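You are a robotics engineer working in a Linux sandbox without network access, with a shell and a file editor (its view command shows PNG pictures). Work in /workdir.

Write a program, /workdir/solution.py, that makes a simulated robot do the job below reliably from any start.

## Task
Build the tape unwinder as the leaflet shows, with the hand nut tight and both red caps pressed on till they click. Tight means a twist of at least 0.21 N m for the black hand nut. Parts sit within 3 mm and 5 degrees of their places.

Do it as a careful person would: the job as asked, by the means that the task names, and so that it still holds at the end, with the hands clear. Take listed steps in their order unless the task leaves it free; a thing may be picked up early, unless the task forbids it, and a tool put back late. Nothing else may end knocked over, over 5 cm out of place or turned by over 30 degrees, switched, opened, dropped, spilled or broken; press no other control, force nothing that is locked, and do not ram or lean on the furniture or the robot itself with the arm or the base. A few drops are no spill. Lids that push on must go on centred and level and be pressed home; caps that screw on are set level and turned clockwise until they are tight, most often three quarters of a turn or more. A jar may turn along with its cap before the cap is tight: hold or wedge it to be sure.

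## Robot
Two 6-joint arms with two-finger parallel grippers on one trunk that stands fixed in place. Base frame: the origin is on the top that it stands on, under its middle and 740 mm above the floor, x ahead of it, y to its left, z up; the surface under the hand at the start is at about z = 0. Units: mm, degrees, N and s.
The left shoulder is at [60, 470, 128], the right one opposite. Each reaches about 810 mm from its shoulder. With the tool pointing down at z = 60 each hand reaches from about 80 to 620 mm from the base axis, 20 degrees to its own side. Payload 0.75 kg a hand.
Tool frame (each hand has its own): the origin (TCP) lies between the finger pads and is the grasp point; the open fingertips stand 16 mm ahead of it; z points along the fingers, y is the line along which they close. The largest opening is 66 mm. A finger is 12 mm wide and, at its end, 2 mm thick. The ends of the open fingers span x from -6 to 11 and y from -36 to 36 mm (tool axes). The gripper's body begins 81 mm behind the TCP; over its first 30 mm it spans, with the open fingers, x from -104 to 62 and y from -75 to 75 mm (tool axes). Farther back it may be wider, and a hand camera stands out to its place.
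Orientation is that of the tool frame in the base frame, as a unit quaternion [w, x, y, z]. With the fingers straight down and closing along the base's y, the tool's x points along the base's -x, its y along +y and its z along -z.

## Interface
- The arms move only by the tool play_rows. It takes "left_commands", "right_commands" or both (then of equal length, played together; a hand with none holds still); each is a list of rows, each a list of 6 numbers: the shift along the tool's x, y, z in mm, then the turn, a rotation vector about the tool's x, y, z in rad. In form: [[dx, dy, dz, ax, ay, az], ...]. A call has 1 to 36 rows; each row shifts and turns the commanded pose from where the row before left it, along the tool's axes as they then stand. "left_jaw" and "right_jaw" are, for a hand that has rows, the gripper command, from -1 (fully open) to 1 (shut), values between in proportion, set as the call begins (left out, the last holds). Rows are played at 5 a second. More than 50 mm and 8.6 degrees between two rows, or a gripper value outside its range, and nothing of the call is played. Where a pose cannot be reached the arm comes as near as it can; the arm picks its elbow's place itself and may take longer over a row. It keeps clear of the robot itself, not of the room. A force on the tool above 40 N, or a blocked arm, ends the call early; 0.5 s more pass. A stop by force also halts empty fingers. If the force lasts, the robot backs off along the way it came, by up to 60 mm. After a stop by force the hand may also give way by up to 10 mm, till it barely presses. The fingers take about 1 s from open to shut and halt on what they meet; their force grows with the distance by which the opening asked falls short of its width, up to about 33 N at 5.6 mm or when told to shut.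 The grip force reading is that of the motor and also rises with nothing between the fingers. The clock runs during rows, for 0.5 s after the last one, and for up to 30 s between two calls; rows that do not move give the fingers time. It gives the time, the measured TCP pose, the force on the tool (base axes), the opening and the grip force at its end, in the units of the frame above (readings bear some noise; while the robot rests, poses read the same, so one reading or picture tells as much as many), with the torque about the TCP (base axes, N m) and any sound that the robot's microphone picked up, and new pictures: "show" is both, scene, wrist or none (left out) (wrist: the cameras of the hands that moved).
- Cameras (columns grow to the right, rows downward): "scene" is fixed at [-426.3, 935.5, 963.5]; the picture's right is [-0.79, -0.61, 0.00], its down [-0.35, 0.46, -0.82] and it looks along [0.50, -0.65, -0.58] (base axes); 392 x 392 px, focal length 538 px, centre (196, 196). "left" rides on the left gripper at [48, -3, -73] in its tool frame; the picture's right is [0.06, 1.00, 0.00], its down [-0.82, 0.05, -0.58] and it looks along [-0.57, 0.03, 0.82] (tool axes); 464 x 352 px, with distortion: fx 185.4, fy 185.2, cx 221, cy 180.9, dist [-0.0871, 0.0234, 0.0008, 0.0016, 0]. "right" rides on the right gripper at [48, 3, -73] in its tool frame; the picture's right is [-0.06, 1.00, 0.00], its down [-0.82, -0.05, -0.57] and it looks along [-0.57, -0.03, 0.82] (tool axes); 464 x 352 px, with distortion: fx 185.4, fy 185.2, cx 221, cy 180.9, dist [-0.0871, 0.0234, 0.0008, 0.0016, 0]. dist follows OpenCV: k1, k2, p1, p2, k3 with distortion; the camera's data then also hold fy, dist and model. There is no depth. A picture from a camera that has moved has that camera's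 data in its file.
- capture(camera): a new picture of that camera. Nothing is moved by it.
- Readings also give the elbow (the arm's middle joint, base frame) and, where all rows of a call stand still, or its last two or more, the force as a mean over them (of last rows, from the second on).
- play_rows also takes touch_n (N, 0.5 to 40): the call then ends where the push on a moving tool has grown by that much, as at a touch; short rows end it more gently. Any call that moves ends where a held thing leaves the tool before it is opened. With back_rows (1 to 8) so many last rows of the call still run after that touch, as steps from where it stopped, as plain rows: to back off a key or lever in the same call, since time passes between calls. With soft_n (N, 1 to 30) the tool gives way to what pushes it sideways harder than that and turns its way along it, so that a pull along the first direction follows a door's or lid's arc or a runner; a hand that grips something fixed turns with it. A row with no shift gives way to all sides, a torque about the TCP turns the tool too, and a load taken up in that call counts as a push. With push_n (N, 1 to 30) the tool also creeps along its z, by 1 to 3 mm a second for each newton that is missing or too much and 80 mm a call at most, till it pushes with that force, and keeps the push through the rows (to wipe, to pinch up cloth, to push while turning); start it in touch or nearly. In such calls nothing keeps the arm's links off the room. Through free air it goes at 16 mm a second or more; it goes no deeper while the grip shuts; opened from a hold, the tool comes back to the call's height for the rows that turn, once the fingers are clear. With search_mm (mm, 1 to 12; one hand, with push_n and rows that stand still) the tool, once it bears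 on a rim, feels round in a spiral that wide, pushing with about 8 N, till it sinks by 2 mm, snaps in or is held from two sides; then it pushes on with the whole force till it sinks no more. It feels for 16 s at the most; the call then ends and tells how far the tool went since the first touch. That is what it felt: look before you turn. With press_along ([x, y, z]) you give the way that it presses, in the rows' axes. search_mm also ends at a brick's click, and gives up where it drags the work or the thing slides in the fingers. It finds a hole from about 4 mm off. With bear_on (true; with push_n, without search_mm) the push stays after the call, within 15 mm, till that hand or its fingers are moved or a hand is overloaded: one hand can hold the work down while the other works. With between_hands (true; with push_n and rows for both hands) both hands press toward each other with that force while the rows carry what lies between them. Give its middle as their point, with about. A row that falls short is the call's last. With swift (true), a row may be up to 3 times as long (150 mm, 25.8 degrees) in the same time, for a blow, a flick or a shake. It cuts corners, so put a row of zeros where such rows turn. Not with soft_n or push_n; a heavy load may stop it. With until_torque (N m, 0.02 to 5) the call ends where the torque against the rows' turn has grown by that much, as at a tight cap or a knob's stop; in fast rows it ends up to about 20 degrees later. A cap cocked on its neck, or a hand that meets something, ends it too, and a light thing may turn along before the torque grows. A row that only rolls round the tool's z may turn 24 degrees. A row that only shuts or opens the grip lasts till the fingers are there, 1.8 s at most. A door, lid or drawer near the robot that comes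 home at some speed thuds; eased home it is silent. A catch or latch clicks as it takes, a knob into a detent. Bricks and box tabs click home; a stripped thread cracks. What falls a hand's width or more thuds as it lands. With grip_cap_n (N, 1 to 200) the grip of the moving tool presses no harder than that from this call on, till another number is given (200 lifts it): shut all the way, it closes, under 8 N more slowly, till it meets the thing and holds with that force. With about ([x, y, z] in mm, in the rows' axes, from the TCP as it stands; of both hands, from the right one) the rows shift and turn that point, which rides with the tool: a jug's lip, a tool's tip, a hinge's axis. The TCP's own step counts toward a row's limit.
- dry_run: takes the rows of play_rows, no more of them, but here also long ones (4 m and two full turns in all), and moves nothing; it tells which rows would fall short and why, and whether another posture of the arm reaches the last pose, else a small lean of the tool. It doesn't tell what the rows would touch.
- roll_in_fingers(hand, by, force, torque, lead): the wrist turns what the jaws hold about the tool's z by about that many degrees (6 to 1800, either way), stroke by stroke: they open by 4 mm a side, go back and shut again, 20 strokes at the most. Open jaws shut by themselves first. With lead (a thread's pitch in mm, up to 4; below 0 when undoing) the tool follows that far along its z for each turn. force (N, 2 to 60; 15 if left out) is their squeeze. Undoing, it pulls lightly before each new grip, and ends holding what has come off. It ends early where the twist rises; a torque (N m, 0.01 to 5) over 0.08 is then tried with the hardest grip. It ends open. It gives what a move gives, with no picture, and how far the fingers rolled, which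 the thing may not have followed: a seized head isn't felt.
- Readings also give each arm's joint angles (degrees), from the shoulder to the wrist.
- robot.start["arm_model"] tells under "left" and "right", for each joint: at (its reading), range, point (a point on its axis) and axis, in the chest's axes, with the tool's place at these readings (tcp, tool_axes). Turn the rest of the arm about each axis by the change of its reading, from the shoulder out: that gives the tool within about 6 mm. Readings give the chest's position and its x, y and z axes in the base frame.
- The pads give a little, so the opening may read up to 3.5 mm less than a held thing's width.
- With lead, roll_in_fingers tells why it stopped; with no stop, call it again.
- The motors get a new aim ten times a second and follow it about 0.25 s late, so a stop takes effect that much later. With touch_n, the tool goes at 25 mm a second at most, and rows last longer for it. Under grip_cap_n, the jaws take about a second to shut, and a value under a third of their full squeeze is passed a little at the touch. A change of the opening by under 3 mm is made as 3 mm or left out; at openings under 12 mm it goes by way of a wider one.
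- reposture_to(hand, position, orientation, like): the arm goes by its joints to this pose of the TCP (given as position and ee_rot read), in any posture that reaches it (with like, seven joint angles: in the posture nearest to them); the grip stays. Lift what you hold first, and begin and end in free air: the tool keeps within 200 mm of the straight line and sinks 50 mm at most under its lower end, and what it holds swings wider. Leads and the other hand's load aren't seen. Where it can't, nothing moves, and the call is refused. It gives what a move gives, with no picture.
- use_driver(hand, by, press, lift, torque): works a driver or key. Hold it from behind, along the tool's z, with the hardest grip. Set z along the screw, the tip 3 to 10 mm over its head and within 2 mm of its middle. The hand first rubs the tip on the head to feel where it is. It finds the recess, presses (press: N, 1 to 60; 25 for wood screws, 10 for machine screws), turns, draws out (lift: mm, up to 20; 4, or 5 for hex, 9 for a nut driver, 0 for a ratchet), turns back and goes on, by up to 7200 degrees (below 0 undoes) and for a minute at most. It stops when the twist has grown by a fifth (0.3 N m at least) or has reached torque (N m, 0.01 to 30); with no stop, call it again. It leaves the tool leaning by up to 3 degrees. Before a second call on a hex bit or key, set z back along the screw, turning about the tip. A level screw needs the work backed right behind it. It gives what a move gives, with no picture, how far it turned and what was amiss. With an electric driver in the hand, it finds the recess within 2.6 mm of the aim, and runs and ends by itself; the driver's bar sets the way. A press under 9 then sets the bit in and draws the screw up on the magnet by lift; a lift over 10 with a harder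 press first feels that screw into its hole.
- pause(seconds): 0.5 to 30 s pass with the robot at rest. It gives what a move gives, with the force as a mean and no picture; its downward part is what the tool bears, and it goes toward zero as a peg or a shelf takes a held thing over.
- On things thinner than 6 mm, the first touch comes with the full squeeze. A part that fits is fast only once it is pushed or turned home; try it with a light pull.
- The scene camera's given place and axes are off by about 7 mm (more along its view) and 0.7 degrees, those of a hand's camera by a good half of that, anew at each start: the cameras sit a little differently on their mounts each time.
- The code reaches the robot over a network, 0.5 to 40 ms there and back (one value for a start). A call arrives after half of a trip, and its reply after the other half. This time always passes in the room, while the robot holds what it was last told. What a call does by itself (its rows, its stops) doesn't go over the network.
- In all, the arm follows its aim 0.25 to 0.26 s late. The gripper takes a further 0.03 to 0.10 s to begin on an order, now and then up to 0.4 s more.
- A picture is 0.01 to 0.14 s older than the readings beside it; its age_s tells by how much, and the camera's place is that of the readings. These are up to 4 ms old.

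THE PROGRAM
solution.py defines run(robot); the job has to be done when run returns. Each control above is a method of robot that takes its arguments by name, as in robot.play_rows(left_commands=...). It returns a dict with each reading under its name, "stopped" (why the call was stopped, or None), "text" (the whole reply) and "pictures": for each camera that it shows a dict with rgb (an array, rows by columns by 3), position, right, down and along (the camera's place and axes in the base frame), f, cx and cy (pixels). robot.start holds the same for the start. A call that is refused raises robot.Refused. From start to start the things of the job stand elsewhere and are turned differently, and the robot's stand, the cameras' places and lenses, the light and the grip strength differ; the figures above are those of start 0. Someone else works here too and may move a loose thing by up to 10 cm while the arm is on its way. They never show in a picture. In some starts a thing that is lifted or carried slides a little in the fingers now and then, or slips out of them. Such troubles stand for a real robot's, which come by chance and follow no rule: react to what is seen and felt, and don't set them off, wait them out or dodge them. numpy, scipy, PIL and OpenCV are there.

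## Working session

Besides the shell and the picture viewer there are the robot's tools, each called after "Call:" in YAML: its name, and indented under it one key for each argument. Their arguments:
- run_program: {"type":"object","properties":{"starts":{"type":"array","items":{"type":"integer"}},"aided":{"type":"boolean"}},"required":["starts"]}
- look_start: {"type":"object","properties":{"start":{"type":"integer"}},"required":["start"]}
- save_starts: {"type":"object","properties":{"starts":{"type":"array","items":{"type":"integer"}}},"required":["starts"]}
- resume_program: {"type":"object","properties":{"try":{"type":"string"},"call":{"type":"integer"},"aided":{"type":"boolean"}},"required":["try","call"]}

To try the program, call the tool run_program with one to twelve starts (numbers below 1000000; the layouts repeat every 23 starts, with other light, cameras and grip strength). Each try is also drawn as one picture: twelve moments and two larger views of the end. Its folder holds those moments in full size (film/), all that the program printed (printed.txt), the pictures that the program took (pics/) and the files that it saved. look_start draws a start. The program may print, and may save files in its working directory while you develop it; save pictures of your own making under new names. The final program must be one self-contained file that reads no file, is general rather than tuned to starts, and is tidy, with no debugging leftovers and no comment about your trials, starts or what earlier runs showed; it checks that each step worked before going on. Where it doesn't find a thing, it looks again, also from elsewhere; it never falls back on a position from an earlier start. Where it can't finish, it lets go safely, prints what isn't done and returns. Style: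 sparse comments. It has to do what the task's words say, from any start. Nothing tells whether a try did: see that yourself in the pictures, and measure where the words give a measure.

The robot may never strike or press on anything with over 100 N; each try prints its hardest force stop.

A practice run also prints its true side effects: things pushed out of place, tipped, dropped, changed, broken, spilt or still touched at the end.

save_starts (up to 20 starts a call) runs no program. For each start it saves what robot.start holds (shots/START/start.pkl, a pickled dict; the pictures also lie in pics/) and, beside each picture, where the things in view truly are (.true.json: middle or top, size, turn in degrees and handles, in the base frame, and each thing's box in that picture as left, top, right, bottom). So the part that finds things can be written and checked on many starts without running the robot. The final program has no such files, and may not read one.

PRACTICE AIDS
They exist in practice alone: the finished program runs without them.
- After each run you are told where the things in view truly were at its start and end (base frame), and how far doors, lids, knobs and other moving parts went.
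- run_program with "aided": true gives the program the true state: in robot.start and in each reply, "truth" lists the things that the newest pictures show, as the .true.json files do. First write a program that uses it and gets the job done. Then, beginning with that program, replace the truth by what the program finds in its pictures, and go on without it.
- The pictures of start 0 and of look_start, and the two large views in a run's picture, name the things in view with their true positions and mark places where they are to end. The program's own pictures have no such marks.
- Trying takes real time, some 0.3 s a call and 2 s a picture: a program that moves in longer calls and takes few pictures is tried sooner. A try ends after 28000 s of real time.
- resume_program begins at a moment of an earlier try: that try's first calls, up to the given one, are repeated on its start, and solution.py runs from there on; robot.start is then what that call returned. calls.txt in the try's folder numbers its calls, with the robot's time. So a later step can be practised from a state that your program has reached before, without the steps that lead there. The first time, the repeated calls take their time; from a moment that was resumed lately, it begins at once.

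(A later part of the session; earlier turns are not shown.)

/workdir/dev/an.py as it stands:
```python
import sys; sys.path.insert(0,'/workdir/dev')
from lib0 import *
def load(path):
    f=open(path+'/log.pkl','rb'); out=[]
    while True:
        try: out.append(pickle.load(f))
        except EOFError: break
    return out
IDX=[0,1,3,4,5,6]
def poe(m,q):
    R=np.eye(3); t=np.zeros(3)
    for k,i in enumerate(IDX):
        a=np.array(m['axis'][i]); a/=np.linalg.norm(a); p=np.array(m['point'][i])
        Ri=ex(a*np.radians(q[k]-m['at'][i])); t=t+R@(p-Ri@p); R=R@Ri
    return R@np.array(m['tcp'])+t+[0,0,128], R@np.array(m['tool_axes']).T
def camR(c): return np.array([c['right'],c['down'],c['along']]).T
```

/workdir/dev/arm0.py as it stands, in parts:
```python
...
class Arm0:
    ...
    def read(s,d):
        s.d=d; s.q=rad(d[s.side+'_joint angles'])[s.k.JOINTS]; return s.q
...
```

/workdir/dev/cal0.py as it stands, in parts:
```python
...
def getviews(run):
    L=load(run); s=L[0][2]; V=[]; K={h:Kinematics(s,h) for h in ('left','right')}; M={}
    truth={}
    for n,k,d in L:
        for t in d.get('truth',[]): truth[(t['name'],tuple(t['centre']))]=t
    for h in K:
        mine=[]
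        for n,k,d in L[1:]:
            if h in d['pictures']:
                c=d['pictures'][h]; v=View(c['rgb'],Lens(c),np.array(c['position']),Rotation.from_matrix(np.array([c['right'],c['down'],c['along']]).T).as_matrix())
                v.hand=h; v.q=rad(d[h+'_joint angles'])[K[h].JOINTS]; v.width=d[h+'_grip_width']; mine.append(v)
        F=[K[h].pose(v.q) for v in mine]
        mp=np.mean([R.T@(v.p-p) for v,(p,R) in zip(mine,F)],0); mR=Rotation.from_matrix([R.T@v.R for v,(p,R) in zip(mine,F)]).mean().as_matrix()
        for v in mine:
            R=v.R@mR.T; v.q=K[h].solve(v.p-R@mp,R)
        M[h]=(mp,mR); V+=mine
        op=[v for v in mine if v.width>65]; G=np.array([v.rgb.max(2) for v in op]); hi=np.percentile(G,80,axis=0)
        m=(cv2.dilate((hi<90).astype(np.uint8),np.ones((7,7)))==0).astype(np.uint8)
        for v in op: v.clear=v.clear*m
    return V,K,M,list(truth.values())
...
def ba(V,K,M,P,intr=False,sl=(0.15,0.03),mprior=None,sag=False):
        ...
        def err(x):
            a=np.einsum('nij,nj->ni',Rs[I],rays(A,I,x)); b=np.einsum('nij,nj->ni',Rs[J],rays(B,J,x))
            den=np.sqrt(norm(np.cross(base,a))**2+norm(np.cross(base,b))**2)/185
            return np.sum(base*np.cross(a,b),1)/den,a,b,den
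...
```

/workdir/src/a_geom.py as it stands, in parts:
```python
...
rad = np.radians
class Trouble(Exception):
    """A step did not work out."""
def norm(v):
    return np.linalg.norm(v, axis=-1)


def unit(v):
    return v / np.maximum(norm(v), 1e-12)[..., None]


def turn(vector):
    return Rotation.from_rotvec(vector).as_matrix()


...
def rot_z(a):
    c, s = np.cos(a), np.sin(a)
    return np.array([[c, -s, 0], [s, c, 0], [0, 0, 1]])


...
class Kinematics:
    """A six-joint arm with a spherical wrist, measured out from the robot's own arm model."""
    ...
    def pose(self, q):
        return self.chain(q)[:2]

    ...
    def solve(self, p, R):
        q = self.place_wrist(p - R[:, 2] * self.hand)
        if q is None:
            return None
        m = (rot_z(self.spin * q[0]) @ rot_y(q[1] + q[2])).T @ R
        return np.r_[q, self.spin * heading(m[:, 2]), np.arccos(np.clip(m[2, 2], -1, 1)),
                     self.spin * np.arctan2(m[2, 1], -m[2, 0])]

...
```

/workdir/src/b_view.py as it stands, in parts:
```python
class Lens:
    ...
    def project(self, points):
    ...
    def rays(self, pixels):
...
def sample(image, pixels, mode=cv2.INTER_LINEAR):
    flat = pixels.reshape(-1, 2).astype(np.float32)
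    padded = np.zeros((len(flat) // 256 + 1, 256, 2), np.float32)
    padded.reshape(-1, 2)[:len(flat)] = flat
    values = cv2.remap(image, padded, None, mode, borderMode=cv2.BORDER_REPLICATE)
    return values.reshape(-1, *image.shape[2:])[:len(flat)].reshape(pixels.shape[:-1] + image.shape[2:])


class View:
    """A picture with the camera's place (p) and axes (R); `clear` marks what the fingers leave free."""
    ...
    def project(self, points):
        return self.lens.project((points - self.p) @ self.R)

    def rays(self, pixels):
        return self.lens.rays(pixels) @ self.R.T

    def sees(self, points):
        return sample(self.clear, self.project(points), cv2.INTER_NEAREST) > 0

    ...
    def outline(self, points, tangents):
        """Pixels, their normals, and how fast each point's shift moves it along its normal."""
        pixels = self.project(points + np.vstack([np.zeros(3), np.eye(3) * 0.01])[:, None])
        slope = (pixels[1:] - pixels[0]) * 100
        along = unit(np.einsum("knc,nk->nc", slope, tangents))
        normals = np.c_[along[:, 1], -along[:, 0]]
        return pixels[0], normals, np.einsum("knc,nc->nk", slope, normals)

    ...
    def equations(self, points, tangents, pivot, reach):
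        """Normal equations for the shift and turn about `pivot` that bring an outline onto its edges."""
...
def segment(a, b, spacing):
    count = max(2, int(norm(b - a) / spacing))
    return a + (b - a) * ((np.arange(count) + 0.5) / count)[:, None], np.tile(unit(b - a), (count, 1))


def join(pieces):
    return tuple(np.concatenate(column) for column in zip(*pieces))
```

View /tmp/m.png

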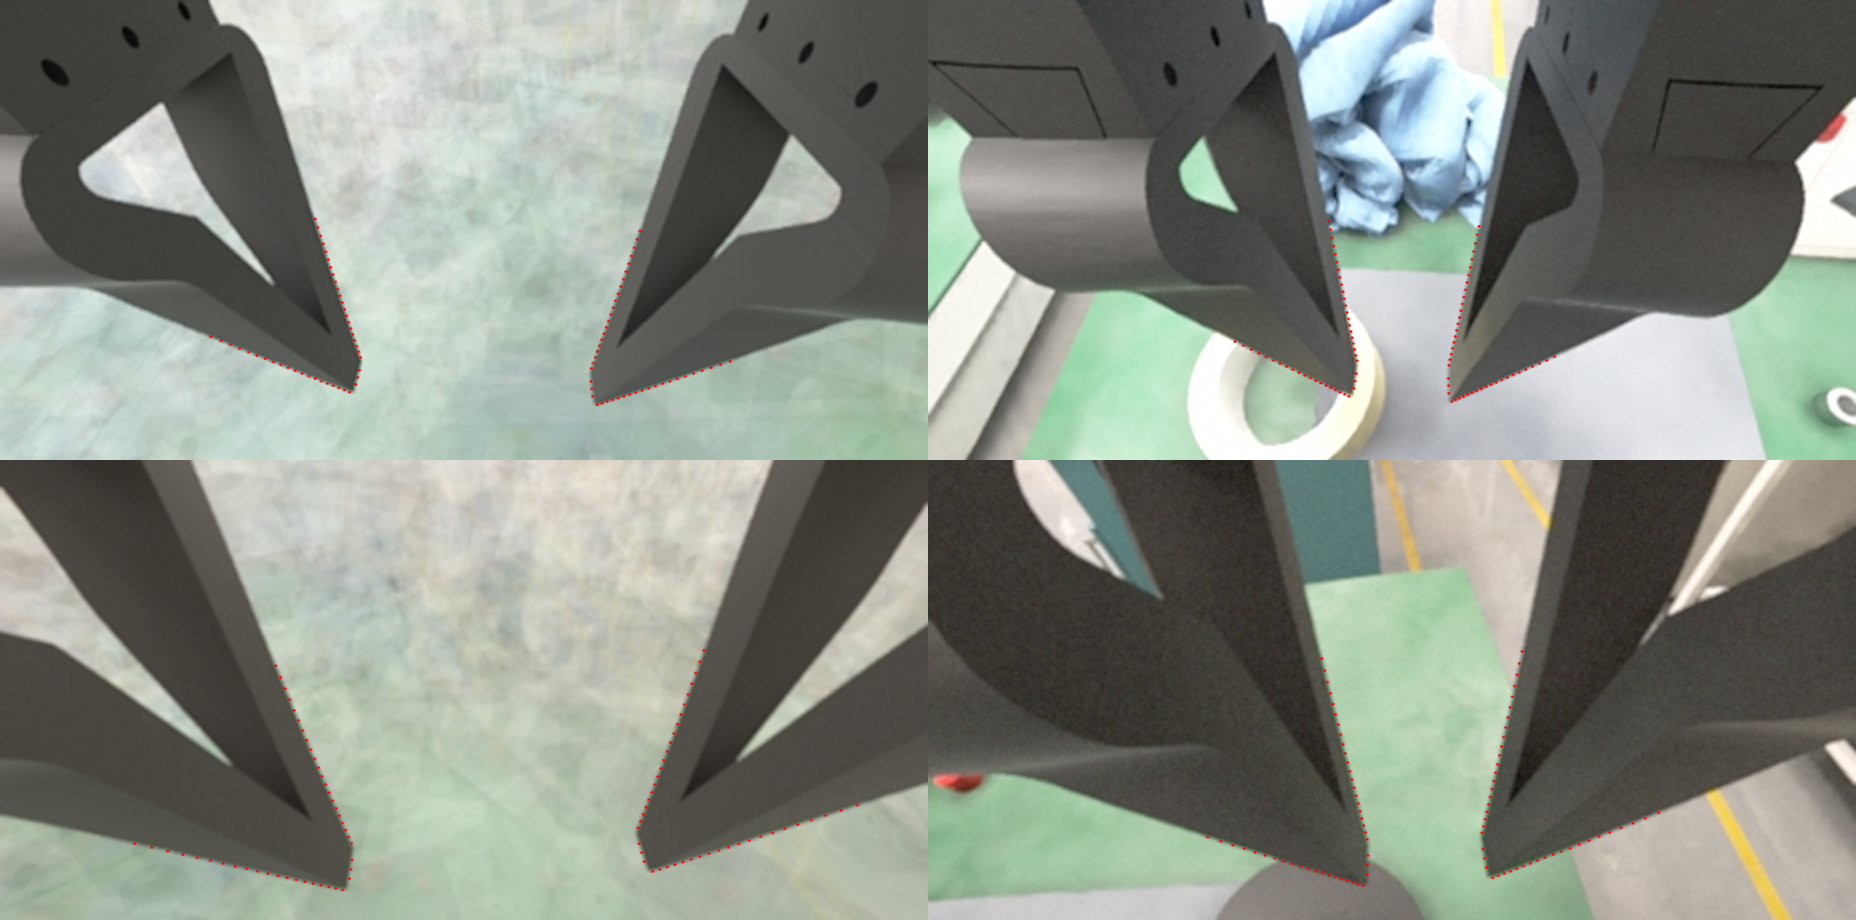

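```bash
cd /workdir
cat > src/c_calib.py <<'E'


# The outline of a finger as the hand camera sees it: far edge, tip, near edge (tool axes, y from the pad).
FINGER = np.array([[-16.15, 4.07, -24.0], [-1.55, 0.0, 16.3], [8.1, 0.46, 17.96], [15.43, 18.2, -20.0]])
FINGER_KNUCKLE = np.array([18.6, 25.9, -36.5])


def finger_outline(width):
    pieces = []
    for side in (1, -1):
        corners = (FINGER + [0, width / 2, 0]) * [1, side, 1]
        for a, b in zip(corners, corners[1:]):
            pieces.append(segment(a + unit(b - a) * 1.2, b - unit(b - a) * 1.2, 1.0))
    return join(pieces)


def camera_axes(picture):
    return Rotation.from_matrix(np.array([picture["right"], picture["down"], picture["along"]]).T).as_matrix()


class Sight:
    """Where a hand and its camera truly are, given what the motors read."""

    def __init__(self, start, side):
        self.side, self.kin = side, Kinematics(start, side)
        picture = start["pictures"][side]
        self.lens = Lens(picture)
        rows, columns = picture["rgb"].shape[:2]
        self.pixel_rays = self.lens.rays(np.stack(np.meshgrid(np.arange(columns), np.arange(rows)), -1))
        self.offsets = np.zeros(6)
        self.stated_mount = self.mount_in(start)
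        self.mount = self.stated_mount

    def read_joints(self, reply):
        return rad(reply[self.side + "_joint angles"])[Kinematics.JOINTS]

    def mount_in(self, reply):
        p, R = self.kin.pose(self.read_joints(reply))
        picture = reply["pictures"][self.side]
        return (picture["position"] - p) @ R, R.T @ camera_axes(picture)

    def average_mount(self, replies):
        mounts = [self.mount_in(reply) for reply in replies]
        self.stated_mount = (np.mean([p for p, _ in mounts], 0),
                             Rotation.from_matrix([R for _, R in mounts]).mean().as_matrix())
        self.mount = self.stated_mount

    def view(self, reply):
        picture = reply["pictures"][self.side]
        view = View(picture["rgb"], self.lens)
        view.sight, view.width = self, reply[self.side + "_grip_width"]
        # The camera's stated place has more digits than the joint readings.
        R = camera_axes(picture) @ self.stated_mount[1].T
        view.q = self.kin.solve(picture["position"] - R @ self.stated_mount[0], R)
        if view.q is None or np.abs(view.q - self.read_joints(reply)).max() > rad(1):
            view.q = self.read_joints(reply)
        self.place(view)
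        view.clear = view.clear * self.past_fingers(view.width)
        return view

    def place(self, view):
        view.tool = p, R = self.kin.pose(view.q + self.offsets)
        view.p, view.R = p + R @ self.mount[0], R @ self.mount[1]

    def past_fingers(self, width, margin=0.012):
        eye, axes = self.mount
        covered = np.zeros(self.pixel_rays.shape[:2], bool)
        for side in (1, -1):
            far, tip_far, tip_near, near, knuckle, outward, inside = (
                np.vstack([FINGER, FINGER_KNUCKLE, FINGER_KNUCKLE + [0, 30, 0], [2, 14, -30]])
                + [0, width / 2, 0]) * [1, side, 1] - eye

            def within(a, b):
                normal = unit(np.cross(a, b))
                return self.pixel_rays @ (normal @ axes * np.sign(normal @ inside)) > -margin

            covered |= within(far, tip_far) & ((within(tip_far, tip_near) & within(tip_near, near))
                                               | (within(knuckle, outward) & ~within(tip_near, near)))
        return ~covered

    def fit_mount(self, fingers):
        """Finds the camera's place from the fingers in a picture whose background is averaged away."""
        eye, axes = self.mount
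        points, tangents = finger_outline(fingers.width)
        fingers.p, fingers.R = eye, axes
        _, normals, _ = fingers.outline(points, tangents)
        shifts = np.array(list(itertools.product(np.arange(-16, 16.1, 1.0), repeat=3)))
        few = slice(None, None, 4)
        pixels = fingers.project(points[few] - shifts[:, None])
        shade = np.minimum(fingers.image.max(2), 130)
        step = sample(shade, pixels + 2 * normals[few]) - sample(shade, pixels - 2 * normals[few])
        fingers.p = eye + shifts[np.abs(step).mean(1).argmax()]
        for reach in (3, 3, 2, 2):
            H, g = fingers.equations(points, tangents, fingers.p, reach)
            fingers.p = fingers.p - np.linalg.solve(H[:3, :3] + np.eye(3), g[:3])
        self.mount = fingers.p, axes


def match_features(views):
    """Pairs of views, and the rays in which both see the same spot."""
    sift = cv2.SIFT_create(nfeatures=900, contrastThreshold=0.015, enable_precise_upscale=True)
    found = {}
    for i, view in enumerate(views):
        grey = cv2.cvtColor(view.rgb, cv2.COLOR_RGB2GRAY)
        spots, marks = sift.detectAndCompute(grey, cv2.erode(view.clear, np.ones((9, 9))))
        if len(spots) > 10:
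            found[i] = view.lens.rays([spot.pt for spot in spots]), np.sqrt(marks / marks.sum(1, keepdims=True))
    pairs = []
    for i, j in itertools.combinations(found, 2):
        likeness = found[i][1] @ found[j][1].T
        best = likeness.argmax(1)
        second, first = np.sqrt(np.maximum(2 - 2 * np.partition(likeness, -2, 1)[:, -2:], 0)).T
        good = np.flatnonzero((first < 0.75 * second) & (likeness.argmax(0)[best] == np.arange(len(best))))
        if len(good) >= 6 and norm(views[i].p - views[j].p) > 20:
            pairs.append((np.full(len(good), i), np.full(len(good), j), found[i][0][good], found[j][0][best[good]]))
    if not pairs:
        raise Trouble("the hand cameras show nothing to calibrate on")
    return join(pairs)


def calibrate(sights, replies):
    """Solves for the joint offsets and camera mounts of both arms; returns the views and a point cloud."""
    views, fingers = [], []
    for sight in sights:
        mine = [reply for reply in replies if sight.side in reply["pictures"]]
        sight.average_mount(mine)
        average = View(np.mean([reply["pictures"][sight.side]["rgb"] for reply in mine], 0), sight.lens)
        average.width = np.median([reply[sight.side + "_grip_width"] for reply in mine])
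        sight.fit_mount(average)
        fingers.append(average)
        views += [sight.view(reply) for reply in mine]
    first, second, rays_a, rays_b = match_features(views)
    spread = np.tile(np.r_[rad([1, 0.5, 0.5, 3, 3, 3]), [5] * 3, rad([0.3] * 3)], 2)
    x = np.concatenate([np.r_[s.offsets, s.mount[0] - s.stated_mount[0], 0, 0, 0] for s in sights])
    for iteration in range(18):
        effect = np.zeros((len(views), 6, 24))
        for i, view in enumerate(views):
            at = 12 * sights.index(view.sight)
            effect[i, :, at:at + 6] = view.sight.kin.jacobian(view.q + view.sight.offsets, view.p)
            effect[i, :3, at + 6:at + 9] = effect[i, 3:, at + 9:at + 12] = view.tool[1]
        places, axes = np.array([v.p for v in views]), np.array([v.R for v in views])
        a, b = np.einsum("nij,nj->ni", axes[first], rays_a), np.einsum("nij,nj->ni", axes[second], rays_b)
        base, across = places[second] - places[first], np.cross(a, b)
        scale = sights[0].lens.focal[0] / np.hypot(norm(np.cross(base, a)), norm(np.cross(base, b)))
        miss = np.sum(base * across, 1) * scale
        jacobian = scale[:, None] * (
            np.einsum("nk,nkx->nx", np.c_[-across, np.cross(a, np.cross(b, base))], effect[first])
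            + np.einsum("nk,nkx->nx", np.c_[across, np.cross(b, np.cross(base, a))], effect[second]))
        tolerance = max(0.4, 10 * 0.7 ** iteration)
        weight = 1 / (1 + (miss / tolerance) ** 2) ** 2 / (1.5 * tolerance) ** 2
        H = jacobian.T @ (jacobian * weight[:, None]) + np.diag(spread ** -2)
        g = jacobian.T @ (weight * miss) + x / spread ** 2
        for k, (sight, average) in enumerate(zip(sights, fingers)):
            average.p, average.R = sight.mount
            finger_H, finger_g = average.equations(*finger_outline(average.width), average.p, 2)
            H[12 * k + 6:12 * k + 12, 12 * k + 6:12 * k + 12] += finger_H
            g[12 * k + 6:12 * k + 12] += finger_g
        x -= np.linalg.solve(H, g)
        for sight, mine in zip(sights, x.reshape(2, 12)):
            sight.offsets = mine[:6].copy()
            sight.mount = sight.stated_mount[0] + mine[6:9], turn(mine[9:]) @ sight.stated_mount[1]
        for view in views:
            view.sight.place(view)
    good = np.abs(miss) < 0.4
    if good.sum() < 300:
        raise Trouble("the hand cameras could not be calibrated")
    good &= norm(across) > 0.2
    depth = np.sum(np.cross(base, b) * across, 1)[good] / norm(across[good]) ** 2
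    return views, (places[first][good] + a[good] * depth[:, None])[depth > 0]
E
cat > dev/dv.py <<'E'
import sys,pickle,time,glob,os; sys.path.insert(0,'/workdir/dev')
from an import load
import numpy as np
np.set_printoptions(precision=2,suppress=True,linewidth=200)
for f in sorted(glob.glob('/workdir/src/*.py')): exec(compile(open(f).read(),f,'exec'))
RUNS=[f'/workdir/runs/008_start{i}' for i in (30,35,45,32,26,37,39,29,33,44,47,41)]
def survey(run,n=None):
    L=load(run); s=L[0][2]; S=[Sight(s,h) for h in ('left','right')]; truth={}
    for n_,k,d in L:
        for t in d.get('truth',[]): truth[(t['name'],tuple(np.round(np.array(t['centre'])/10)))]=t
    rep=[d for n_,k,d in L[1:] if d.get('pictures') and all(d[h+'_grip_width']>65 for h in d['pictures'])][:n]
    cf=run+'/cal.pkl'
    if os.path.exists(cf):
        c,cloud=pickle.load(open(cf,'rb'))
        for si,x in zip(S,c): si.offsets,si.mount,si.stated_mount=x
        V=[si.view(r) for si in S for r in rep if si.side in r['pictures']]
    else:
        V,cloud=calibrate(S,rep); pickle.dump(([(si.offsets,si.mount,si.stated_mount) for si in S],cloud),open(cf,'wb'))
    return S,V,cloud,list(truth.values())
def crop(v,centre,size,pts=None,zoom=None,out=300,gamma=0.8):
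    c=v.project(np.array(centre,float)); r=max(6,size*v.lens.focal[0]/((centre-v.p)@v.R[:,2])); z=out/2/r
    M=np.array([[-z,0,out/2+z*c[0]],[0,-z,out/2+z*c[1]]])
    im=cv2.warpAffine((255*(v.rgb/255.)**gamma).astype(np.uint8),M,(out,out),flags=cv2.INTER_CUBIC)
    if pts is not None and len(pts):
        for u in v.project(pts): cv2.circle(im,tuple(((M[:,:2]@u+M[:,2])*16).astype(int)),14,(255,0,255),-1,cv2.LINE_AA,4)
    return im
def sheet(ims,cols,out='/tmp/m.png'):
    while len(ims)%cols: ims=ims+[np.zeros_like(ims[0])]
    cv2.imwrite(out,np.vstack([np.hstack(ims[i:i+cols]) for i in range(0,len(ims),cols)])[...,::-1])
E
cat > /tmp/t.py <<'E'
import sys; sys.path.insert(0,'/workdir/dev')
exec(open('/workdir/dev/dv.py').read())
best={}
for run in RUNS+['/workdir/runs/006_start0','/workdir/runs/006_start2']:
    t0=time.time(); S,V,cloud,truth=survey(run)
    print(run[-2:],'%.1f'%(time.time()-t0),len(cloud),*[np.r_[np.degrees(s.offsets),s.mount[0]-s.stated_mount[0]] for s in S])
    for t in truth:
        if 'shirt' in t['name'] or 'board' in t['name'] or 'leaf' in t['name']: continue
        c=np.array(t['centre'])
        if 'base' in t['name']:
            R=rot_z(rad(t['yaw'])); items=[('spindle',c+R@[-45,0,10],60),('post',c+R@[75,32,-20],35)]
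        else: items=[(t['name'],c,max(t['size'])*0.7)]
        for nm,c,sz in items:
          for v in V:
            if v.sees(c+np.array([[0,0,0],[1,0,0],[-1,0,0],[0,1,0],[0,-1,0],[0,0,1]])*sz*.6).all():
                e=unit(c-v.p); d=norm(c-v.p)/ (1 if e@v.R[:,2]>0.8 else .5); side=-e[2]<0.7
                best.setdefault((nm,side),[]).append((d,crop(v,c,sz,out=230)))
                best[nm,side]=sorted(best[nm,side],key=lambda a:a[0])[:2]
sheet([b[1] for k in sorted(best) for b in best[k]],8)
E
python3 /tmp/t.py
```

```text
30 2.2 3320 [ 1.04  0.15 -0.15 -3.19 -0.29 -0.03  1.64  1.77 -5.32] [ 1.13  0.24 -0.24 -2.4  -0.64 -3.91 -6.62  4.62  0.38]
35 2.3 3109 [-0.07  0.16 -0.5  -0.71  1.42  1.82  5.01 -2.33 -1.87] [-1.59 -0.24 -0.21  4.98  0.37  2.52 -1.37  1.18  2.4 ]
45 2.2 3148 [-0.09 -0.08 -0.17  1.27  0.2  -0.33  3.03  0.26 -3.68] [ 0.14  0.09 -0.16 -1.42  1.77  3.15 -2.29 -1.02  0.47]
32 2.0 2564 [-1.19  0.08 -0.55  3.59  0.2   1.68  1.87 -1.23  0.83] [ 1.34  0.23 -0.22 -4.34 -0.79 -5.8  -3.79  2.52  0.9 ]
26 1.8 2279 [-1.7   0.01 -0.16  4.33  0.16 -2.92  2.59  4.47 -4.42] [ 0.79  0.49 -0.13 -2.2  -0.6  -1.66 -2.19 -1.79  4.7 ]
37 2.2 2834 [ 0.97 -0.14  0.25 -1.94 -1.55  0.87  1.74  1.58 -6.12] [-0.1   0.16 -0.35 -0.11  0.59 -3.63 -0.59  1.42  2.7 ]
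39 2.3 2877 [-0.72  0.22  0.14  0.17  0.86  1.78 -2.84  1.4   1.08] [-0.43  0.39 -0.4   2.81 -1.21 -1.45  3.86 -4.67 -4.14]
29 2.3 2824 [-0.16 -0.14  0.03  1.1   0.15  0.77  1.28  0.2  -1.82] [ 0.44  0.32 -0.42 -1.62  1.65 -4.1  -2.61  0.07  2.93]
33 2.5 3272 [ 0.36 -0.17  0.12 -1.02 -2.39 -1.19  4.37 -0.61 -4.26] [-0.46 -0.12 -0.15  1.54 -2.18  4.99 -8.35  2.11 14.22]
44 2.2 3216 [-0.72  0.03  0.36 -0.03  1.98 -4.85 -1.03 -1.46 -1.52] [ 1.2   0.08 -0.   -0.98 -1.67 -0.01 -3.24  3.06  2.22]
47 2.1 2885 [-0.41 -0.42 -0.1   1.67  0.22 -1.4   1.24 -1.72  5.15] [ 0.17 -0.69  0.5  -1.17  0.12 -2.1   3.21 -2.53 -6.96]
41 1.9 1900 [-0.14 -0.02 -0.03  2.85 -1.38  0.38  3.   -1.85 -8.41] [-0.19  0.15  0.14 -2.43  2.34  1.83  0.42 -1.63 -5.25]
t0 9.8 95098 [-0.05 -0.62  0.72  0.09  0.34 -0.95 -1.97 -3.13  8.5 ] [ 0.32 -0.32  0.01 -0.68  0.75 -1.66  0.05  5.39  2.32]
t2 7.7 69480 [-1.35  0.07 -0.54  2.84  1.55  0.54  0.59 -2.27 -0.84] [ 1.25  0.21 -0.23 -2.58 -1.57  0.58  5.95  0.28  2.75]
```

View /tmp/m.png

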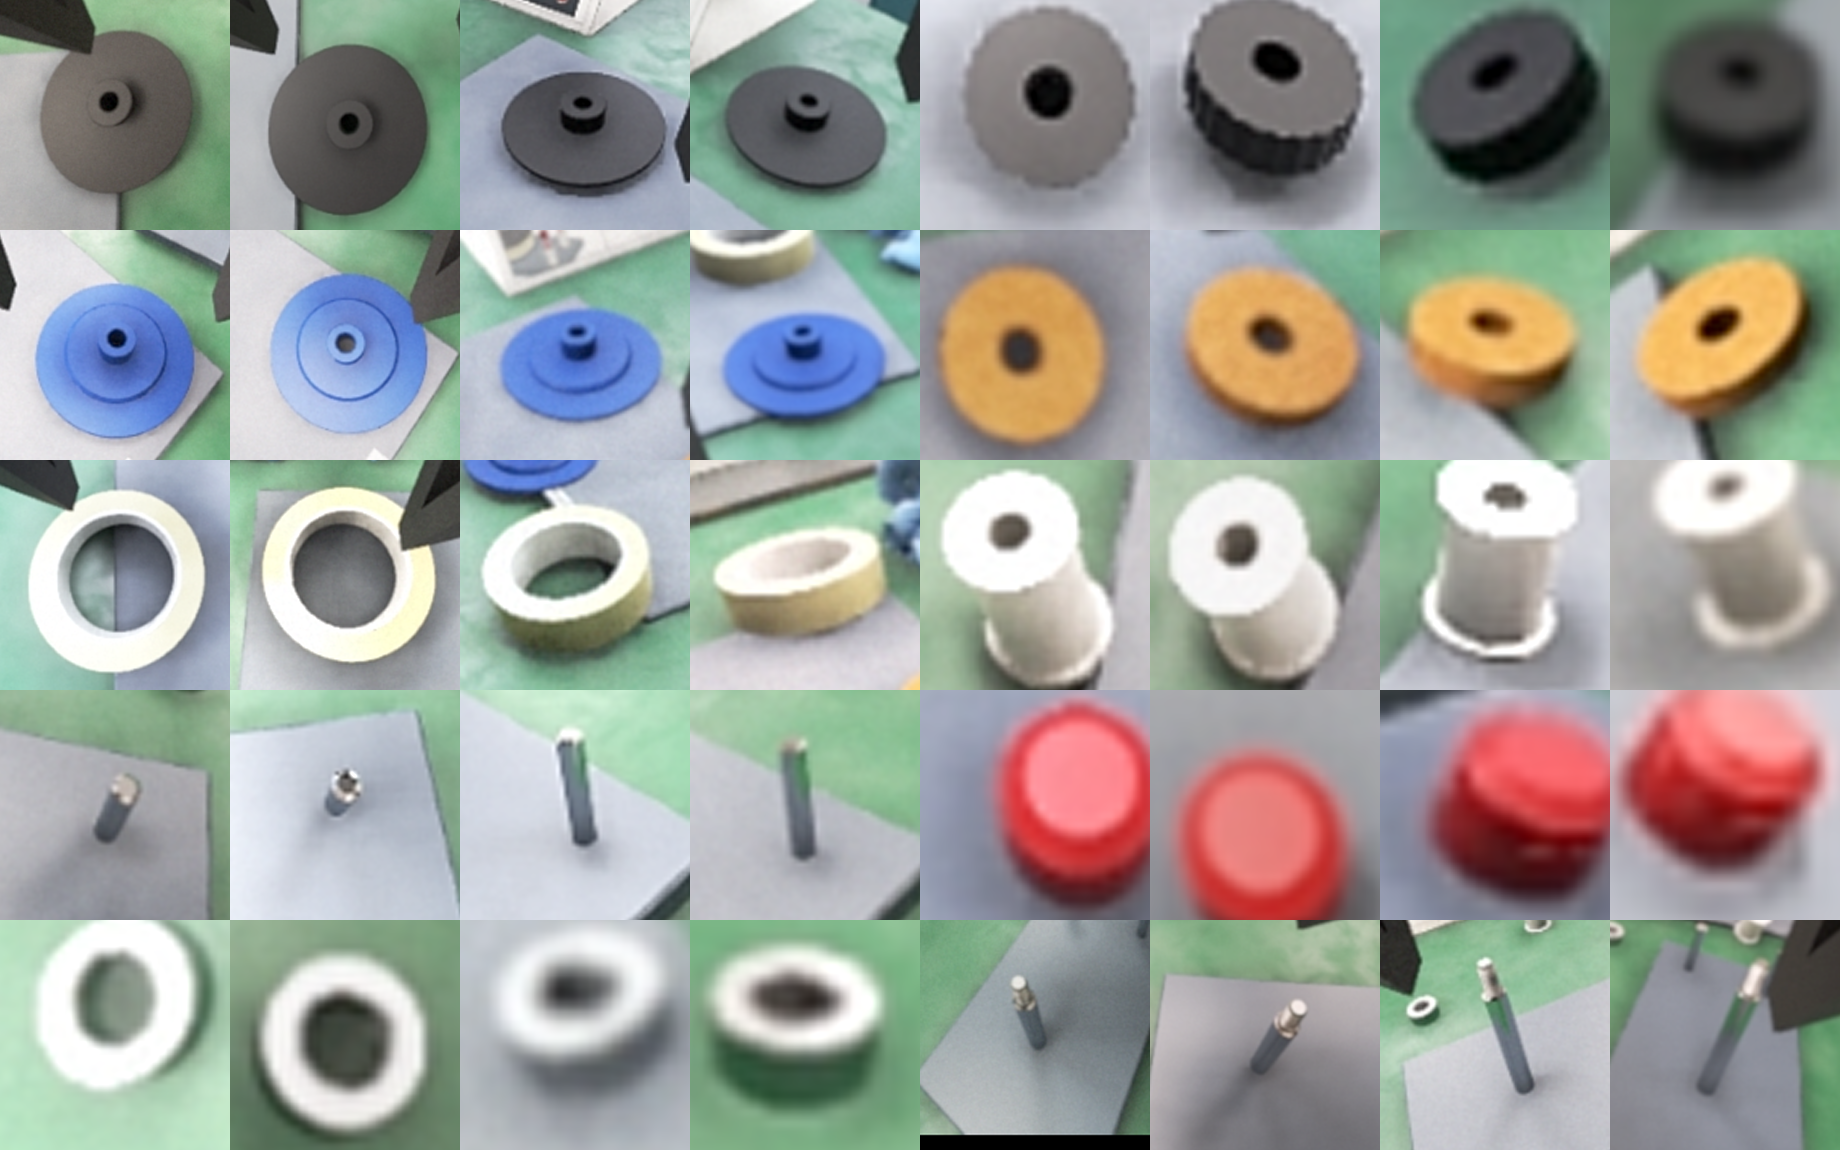

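```bash
cd /workdir && ls -la . src dev runs && cat src/a_geom.py
```

```text
.:
total 44
drwxr-xr-x  8 agent agent 4096 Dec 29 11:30 .
drwxr-xr-x 22 root  root  4096 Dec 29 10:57 ..
drwxr-xr-x  2 agent agent 4096 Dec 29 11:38 dev
drwxr-xr-x  2 agent agent 4096 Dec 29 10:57 pics
drwxr-xr-x 20 agent agent 4096 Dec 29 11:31 runs
drwxr-xr-x 27 agent agent 4096 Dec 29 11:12 shots
-rw-r--r--  1 agent agent 7581 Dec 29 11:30 solution.py
drwxr-xr-x  2 agent agent 4096 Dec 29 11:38 src
drwxr-xr-x  3 agent agent 4096 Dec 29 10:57 start0

dev:
total 80
drwxr-xr-x 2 agent agent 4096 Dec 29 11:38 .
drwxr-xr-x 8 agent agent 4096 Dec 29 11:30 ..
-rw-r--r-- 1 agent agent  609 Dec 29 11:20 an.py
-rw-r--r-- 1 agent agent 1675 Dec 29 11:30 arm0.py
-rw-r--r-- 1 agent agent 5100 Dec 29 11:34 cal0.py
-rw-r--r-- 1 agent agent 1777 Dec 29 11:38 dv.py
-rw-r--r-- 1 agent agent  557 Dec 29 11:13 e1.py
-rw-r--r-- 1 agent agent  877 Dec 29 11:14 e2.py
-rw-r--r-- 1 agent agent 1194 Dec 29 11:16 e3.py
-rw-r--r-- 1 agent agent  687 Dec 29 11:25 e4.py
-rw-r--r-- 1 agent agent  528 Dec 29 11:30 e5.py
-rw-r--r-- 1 agent agent 2759 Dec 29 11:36 fing.py
-rw-r--r-- 1 agent agent 1693 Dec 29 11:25 kin.py
-rw-r--r-- 1 agent agent 1334 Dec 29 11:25 lib0.py
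-rw-r--r-- 1 agent agent  343 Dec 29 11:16 log0.py
-rw-r--r-- 1 agent agent  754 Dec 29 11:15 mont.py
-rw-r--r-- 1 agent agent  805 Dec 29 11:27 plot.py
-rw-r--r-- 1 agent agent 4988 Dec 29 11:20 sfm.py

runs:
total 80
drwxr-xr-x 20 agent agent 4096 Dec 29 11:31 .
drwxr-xr-x  8 agent agent 4096 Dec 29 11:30 ..
drwxr-xr-x  3 agent agent 4096 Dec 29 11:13 003_start1
drwxr-xr-x  4 agent agent 4096 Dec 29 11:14 004_start1
drwxr-xr-x  4 agent agent 4096 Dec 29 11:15 005_start4
drwxr-xr-x  4 agent agent 4096 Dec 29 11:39 006_start0
drwxr-xr-x  4 agent agent 4096 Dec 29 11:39 006_start2
drwxr-xr-x  4 agent agent 4096 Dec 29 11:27 007_start2
drwxr-xr-x  4 agent agent 4096 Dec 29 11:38 008_start26
drwxr-xr-x  4 agent agent 4096 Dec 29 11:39 008_start29
drwxr-xr-x  4 agent agent 4096 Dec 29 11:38 008_start30
drwxr-xr-x  4 agent agent 4096 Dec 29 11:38 008_start32
drwxr-xr-x  4 agent agent 4096 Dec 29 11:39 008_start33
drwxr-xr-x  4 agent agent 4096 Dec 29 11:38 008_start35
drwxr-xr-x  4 agent agent 4096 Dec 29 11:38 008_start37
drwxr-xr-x  4 agent agent 4096 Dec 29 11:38 008_start39
drwxr-xr-x  4 agent agent 4096 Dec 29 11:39 008_start41
drwxr-xr-x  4 agent agent 4096 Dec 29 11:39 008_start44
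drwxr-xr-x  4 agent agent 4096 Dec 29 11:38 008_start45
drwxr-xr-x  4 agent agent 4096 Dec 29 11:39 008_start47

src:
total 36
drwxr-xr-x 2 agent agent 4096 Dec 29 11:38 .
drwxr-xr-x 8 agent agent 4096 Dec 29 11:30 ..
-rw-r--r-- 1 agent agent 5035 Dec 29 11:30 a_geom.py
-rw-r--r-- 1 agent agent 5105 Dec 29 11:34 b_view.py
-rw-r--r-- 1 agent agent 8677 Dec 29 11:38 c_calib.py
"""Builds the tape unwinder: cork ring, blue flange, film roll, black flange, spacer, hand nut,
two guide rollers and two caps. All positions come from the hand cameras."""
import itertools

import cv2
import numpy as np
from scipy.spatial.transform import Rotation

UP = np.array([0.0, 0.0, 1.0])
TOOL_DOWN = np.diag([-1.0, 1.0, -1.0])
rad = np.radians


class Trouble(Exception):
    """A step did not work out."""


def norm(v):
    return np.linalg.norm(v, axis=-1)


def unit(v):
    return v / np.maximum(norm(v), 1e-12)[..., None]


def turn(vector):
    return Rotation.from_rotvec(vector).as_matrix()


def turn_vector(matrix):
    return Rotation.from_matrix(matrix).as_rotvec()


def rot_x(a):
    c, s = np.cos(a), np.sin(a)
    return np.array([[1, 0, 0], [0, c, -s], [0, s, c]])


def rot_y(a):
    c, s = np.cos(a), np.sin(a)
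    return np.array([[c, 0, s], [0, 1, 0], [-s, 0, c]])


def rot_z(a):
    c, s = np.cos(a), np.sin(a)
    return np.array([[c, -s, 0], [s, c, 0], [0, 0, 1]])


def heading(v):
    return np.arctan2(v[1], v[0])


def angle_between(a, b):
    return np.degrees(np.arccos(np.clip(np.dot(a, b), -1, 1)))


def frame_along(axis):
    """The least turn that takes z to the axis."""
    side = np.cross(UP, axis)
    if norm(side) < 1e-9:
        return np.eye(3) if axis[2] > 0 else TOOL_DOWN.copy()
    return turn(unit(side) * np.arctan2(norm(side), axis[2]))


def tool_frame(yaw, pitch=0.0, roll=0.0):
    """Fingers down, then pitched up toward the heading `yaw`."""
    return rot_z(yaw) @ rot_y(-pitch) @ rot_x(roll) @ TOOL_DOWN


class Kinematics:
    """A six-joint arm with a spherical wrist, measured out from the robot's own arm model."""
    JOINTS = [0, 1, 3, 4, 5, 6]

    def __init__(self, start, side):
        model = start["arm_model"][side]
        points = np.array(model["point"])
        self.limits = rad(model["range"])[self.JOINTS]
        self.spin = np.sign(model["axis"][0][2])
        self.shoulder = points[1] + [0, 0, round(start["chest position"][2])]
        upper = points[3] - points[1]
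        self.upper = norm(upper)
        self.fore = norm(points[5] - points[3])
        self.hand = norm(model["tcp"] - points[5])
        self.crank = np.arctan2(np.dot(upper, np.cross(model["axis"][1], UP)), upper[2]) - rad(model["at"][1])

    def chain(self, q):
        """Tool position and axes, then a point on each joint and its axis."""
        waist = rot_z(self.spin * q[0])
        elbow = self.shoulder + waist @ rot_y(q[1] + self.crank)[:, 2] * self.upper
        fore = waist @ rot_y(q[1] + q[2])
        wrist = elbow + fore[:, 2] * self.fore
        rolled = fore @ rot_z(self.spin * q[3])
        tool = rolled @ rot_y(q[4]) @ rot_z(self.spin * q[5])
        points = np.array([self.shoulder, self.shoulder, elbow, wrist, wrist, wrist])
        axes = np.array([self.spin * UP, waist[:, 1], waist[:, 1], self.spin * fore[:, 2], rolled[:, 1],
                         self.spin * tool[:, 2]])
        return wrist + tool[:, 2] * self.hand, tool, points, axes

    def pose(self, q):
        return self.chain(q)[:2]

    def jacobian(self, q, at=None):
        p, _, points, axes = self.chain(q)
        return np.vstack([np.cross(axes, (p if at is None else at) - points).T, axes.T])

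    def place_wrist(self, wrist):
        """The first three joints for this wrist position, or None."""
        w = wrist - self.shoulder
        c = (w @ w - self.upper ** 2 - self.fore ** 2) / (2 * self.upper * self.fore)
        if abs(c) >= 1:
            return None
        bend = np.arccos(c)
        lean = np.arctan2(norm(w[:2]), w[2]) - np.arctan2(self.fore * np.sin(bend), self.upper + self.fore * c)
        return np.array([self.spin * heading(w), lean - self.crank, bend + self.crank])

    def solve(self, p, R):
        q = self.place_wrist(p - R[:, 2] * self.hand)
        if q is None:
            return None
        m = (rot_z(self.spin * q[0]) @ rot_y(q[1] + q[2])).T @ R
        return np.r_[q, self.spin * heading(m[:, 2]), np.arccos(np.clip(m[2, 2], -1, 1)),
                     self.spin * np.arctan2(m[2, 1], -m[2, 0])]

    def comfortable(self, q):
        margin = rad(5)
        return (q is not None and np.all(q > self.limits[:, 0] + margin) and np.all(q < self.limits[:, 1] - margin)
                and q[2] - self.crank > rad(20) and q[4] > rad(12) and abs(q[3]) < rad(100))

    def sweep(self, q0, q1, count):
        """Joint angles on the way, with the wrist going round the shoulder and the tool keeping its slope."""
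        ends = []
        for q in (q0, q1):
            w = self.chain(q)[2][3] - self.shoulder
            ends.append(np.array([norm(w[:2]), heading(w), w[2], q[3], q[1] + q[2] + q[4], q[5]]))
        path = []
        for t in np.arange(1, count + 1) / count:
            r, a, z, roll, slope, spin = ends[0] + (ends[1] - ends[0]) * t
            q = self.place_wrist(self.shoulder + [r * np.cos(a), r * np.sin(a), z])
            path.append(np.r_[q, roll, slope - q[1] - q[2], spin])
        return path
```

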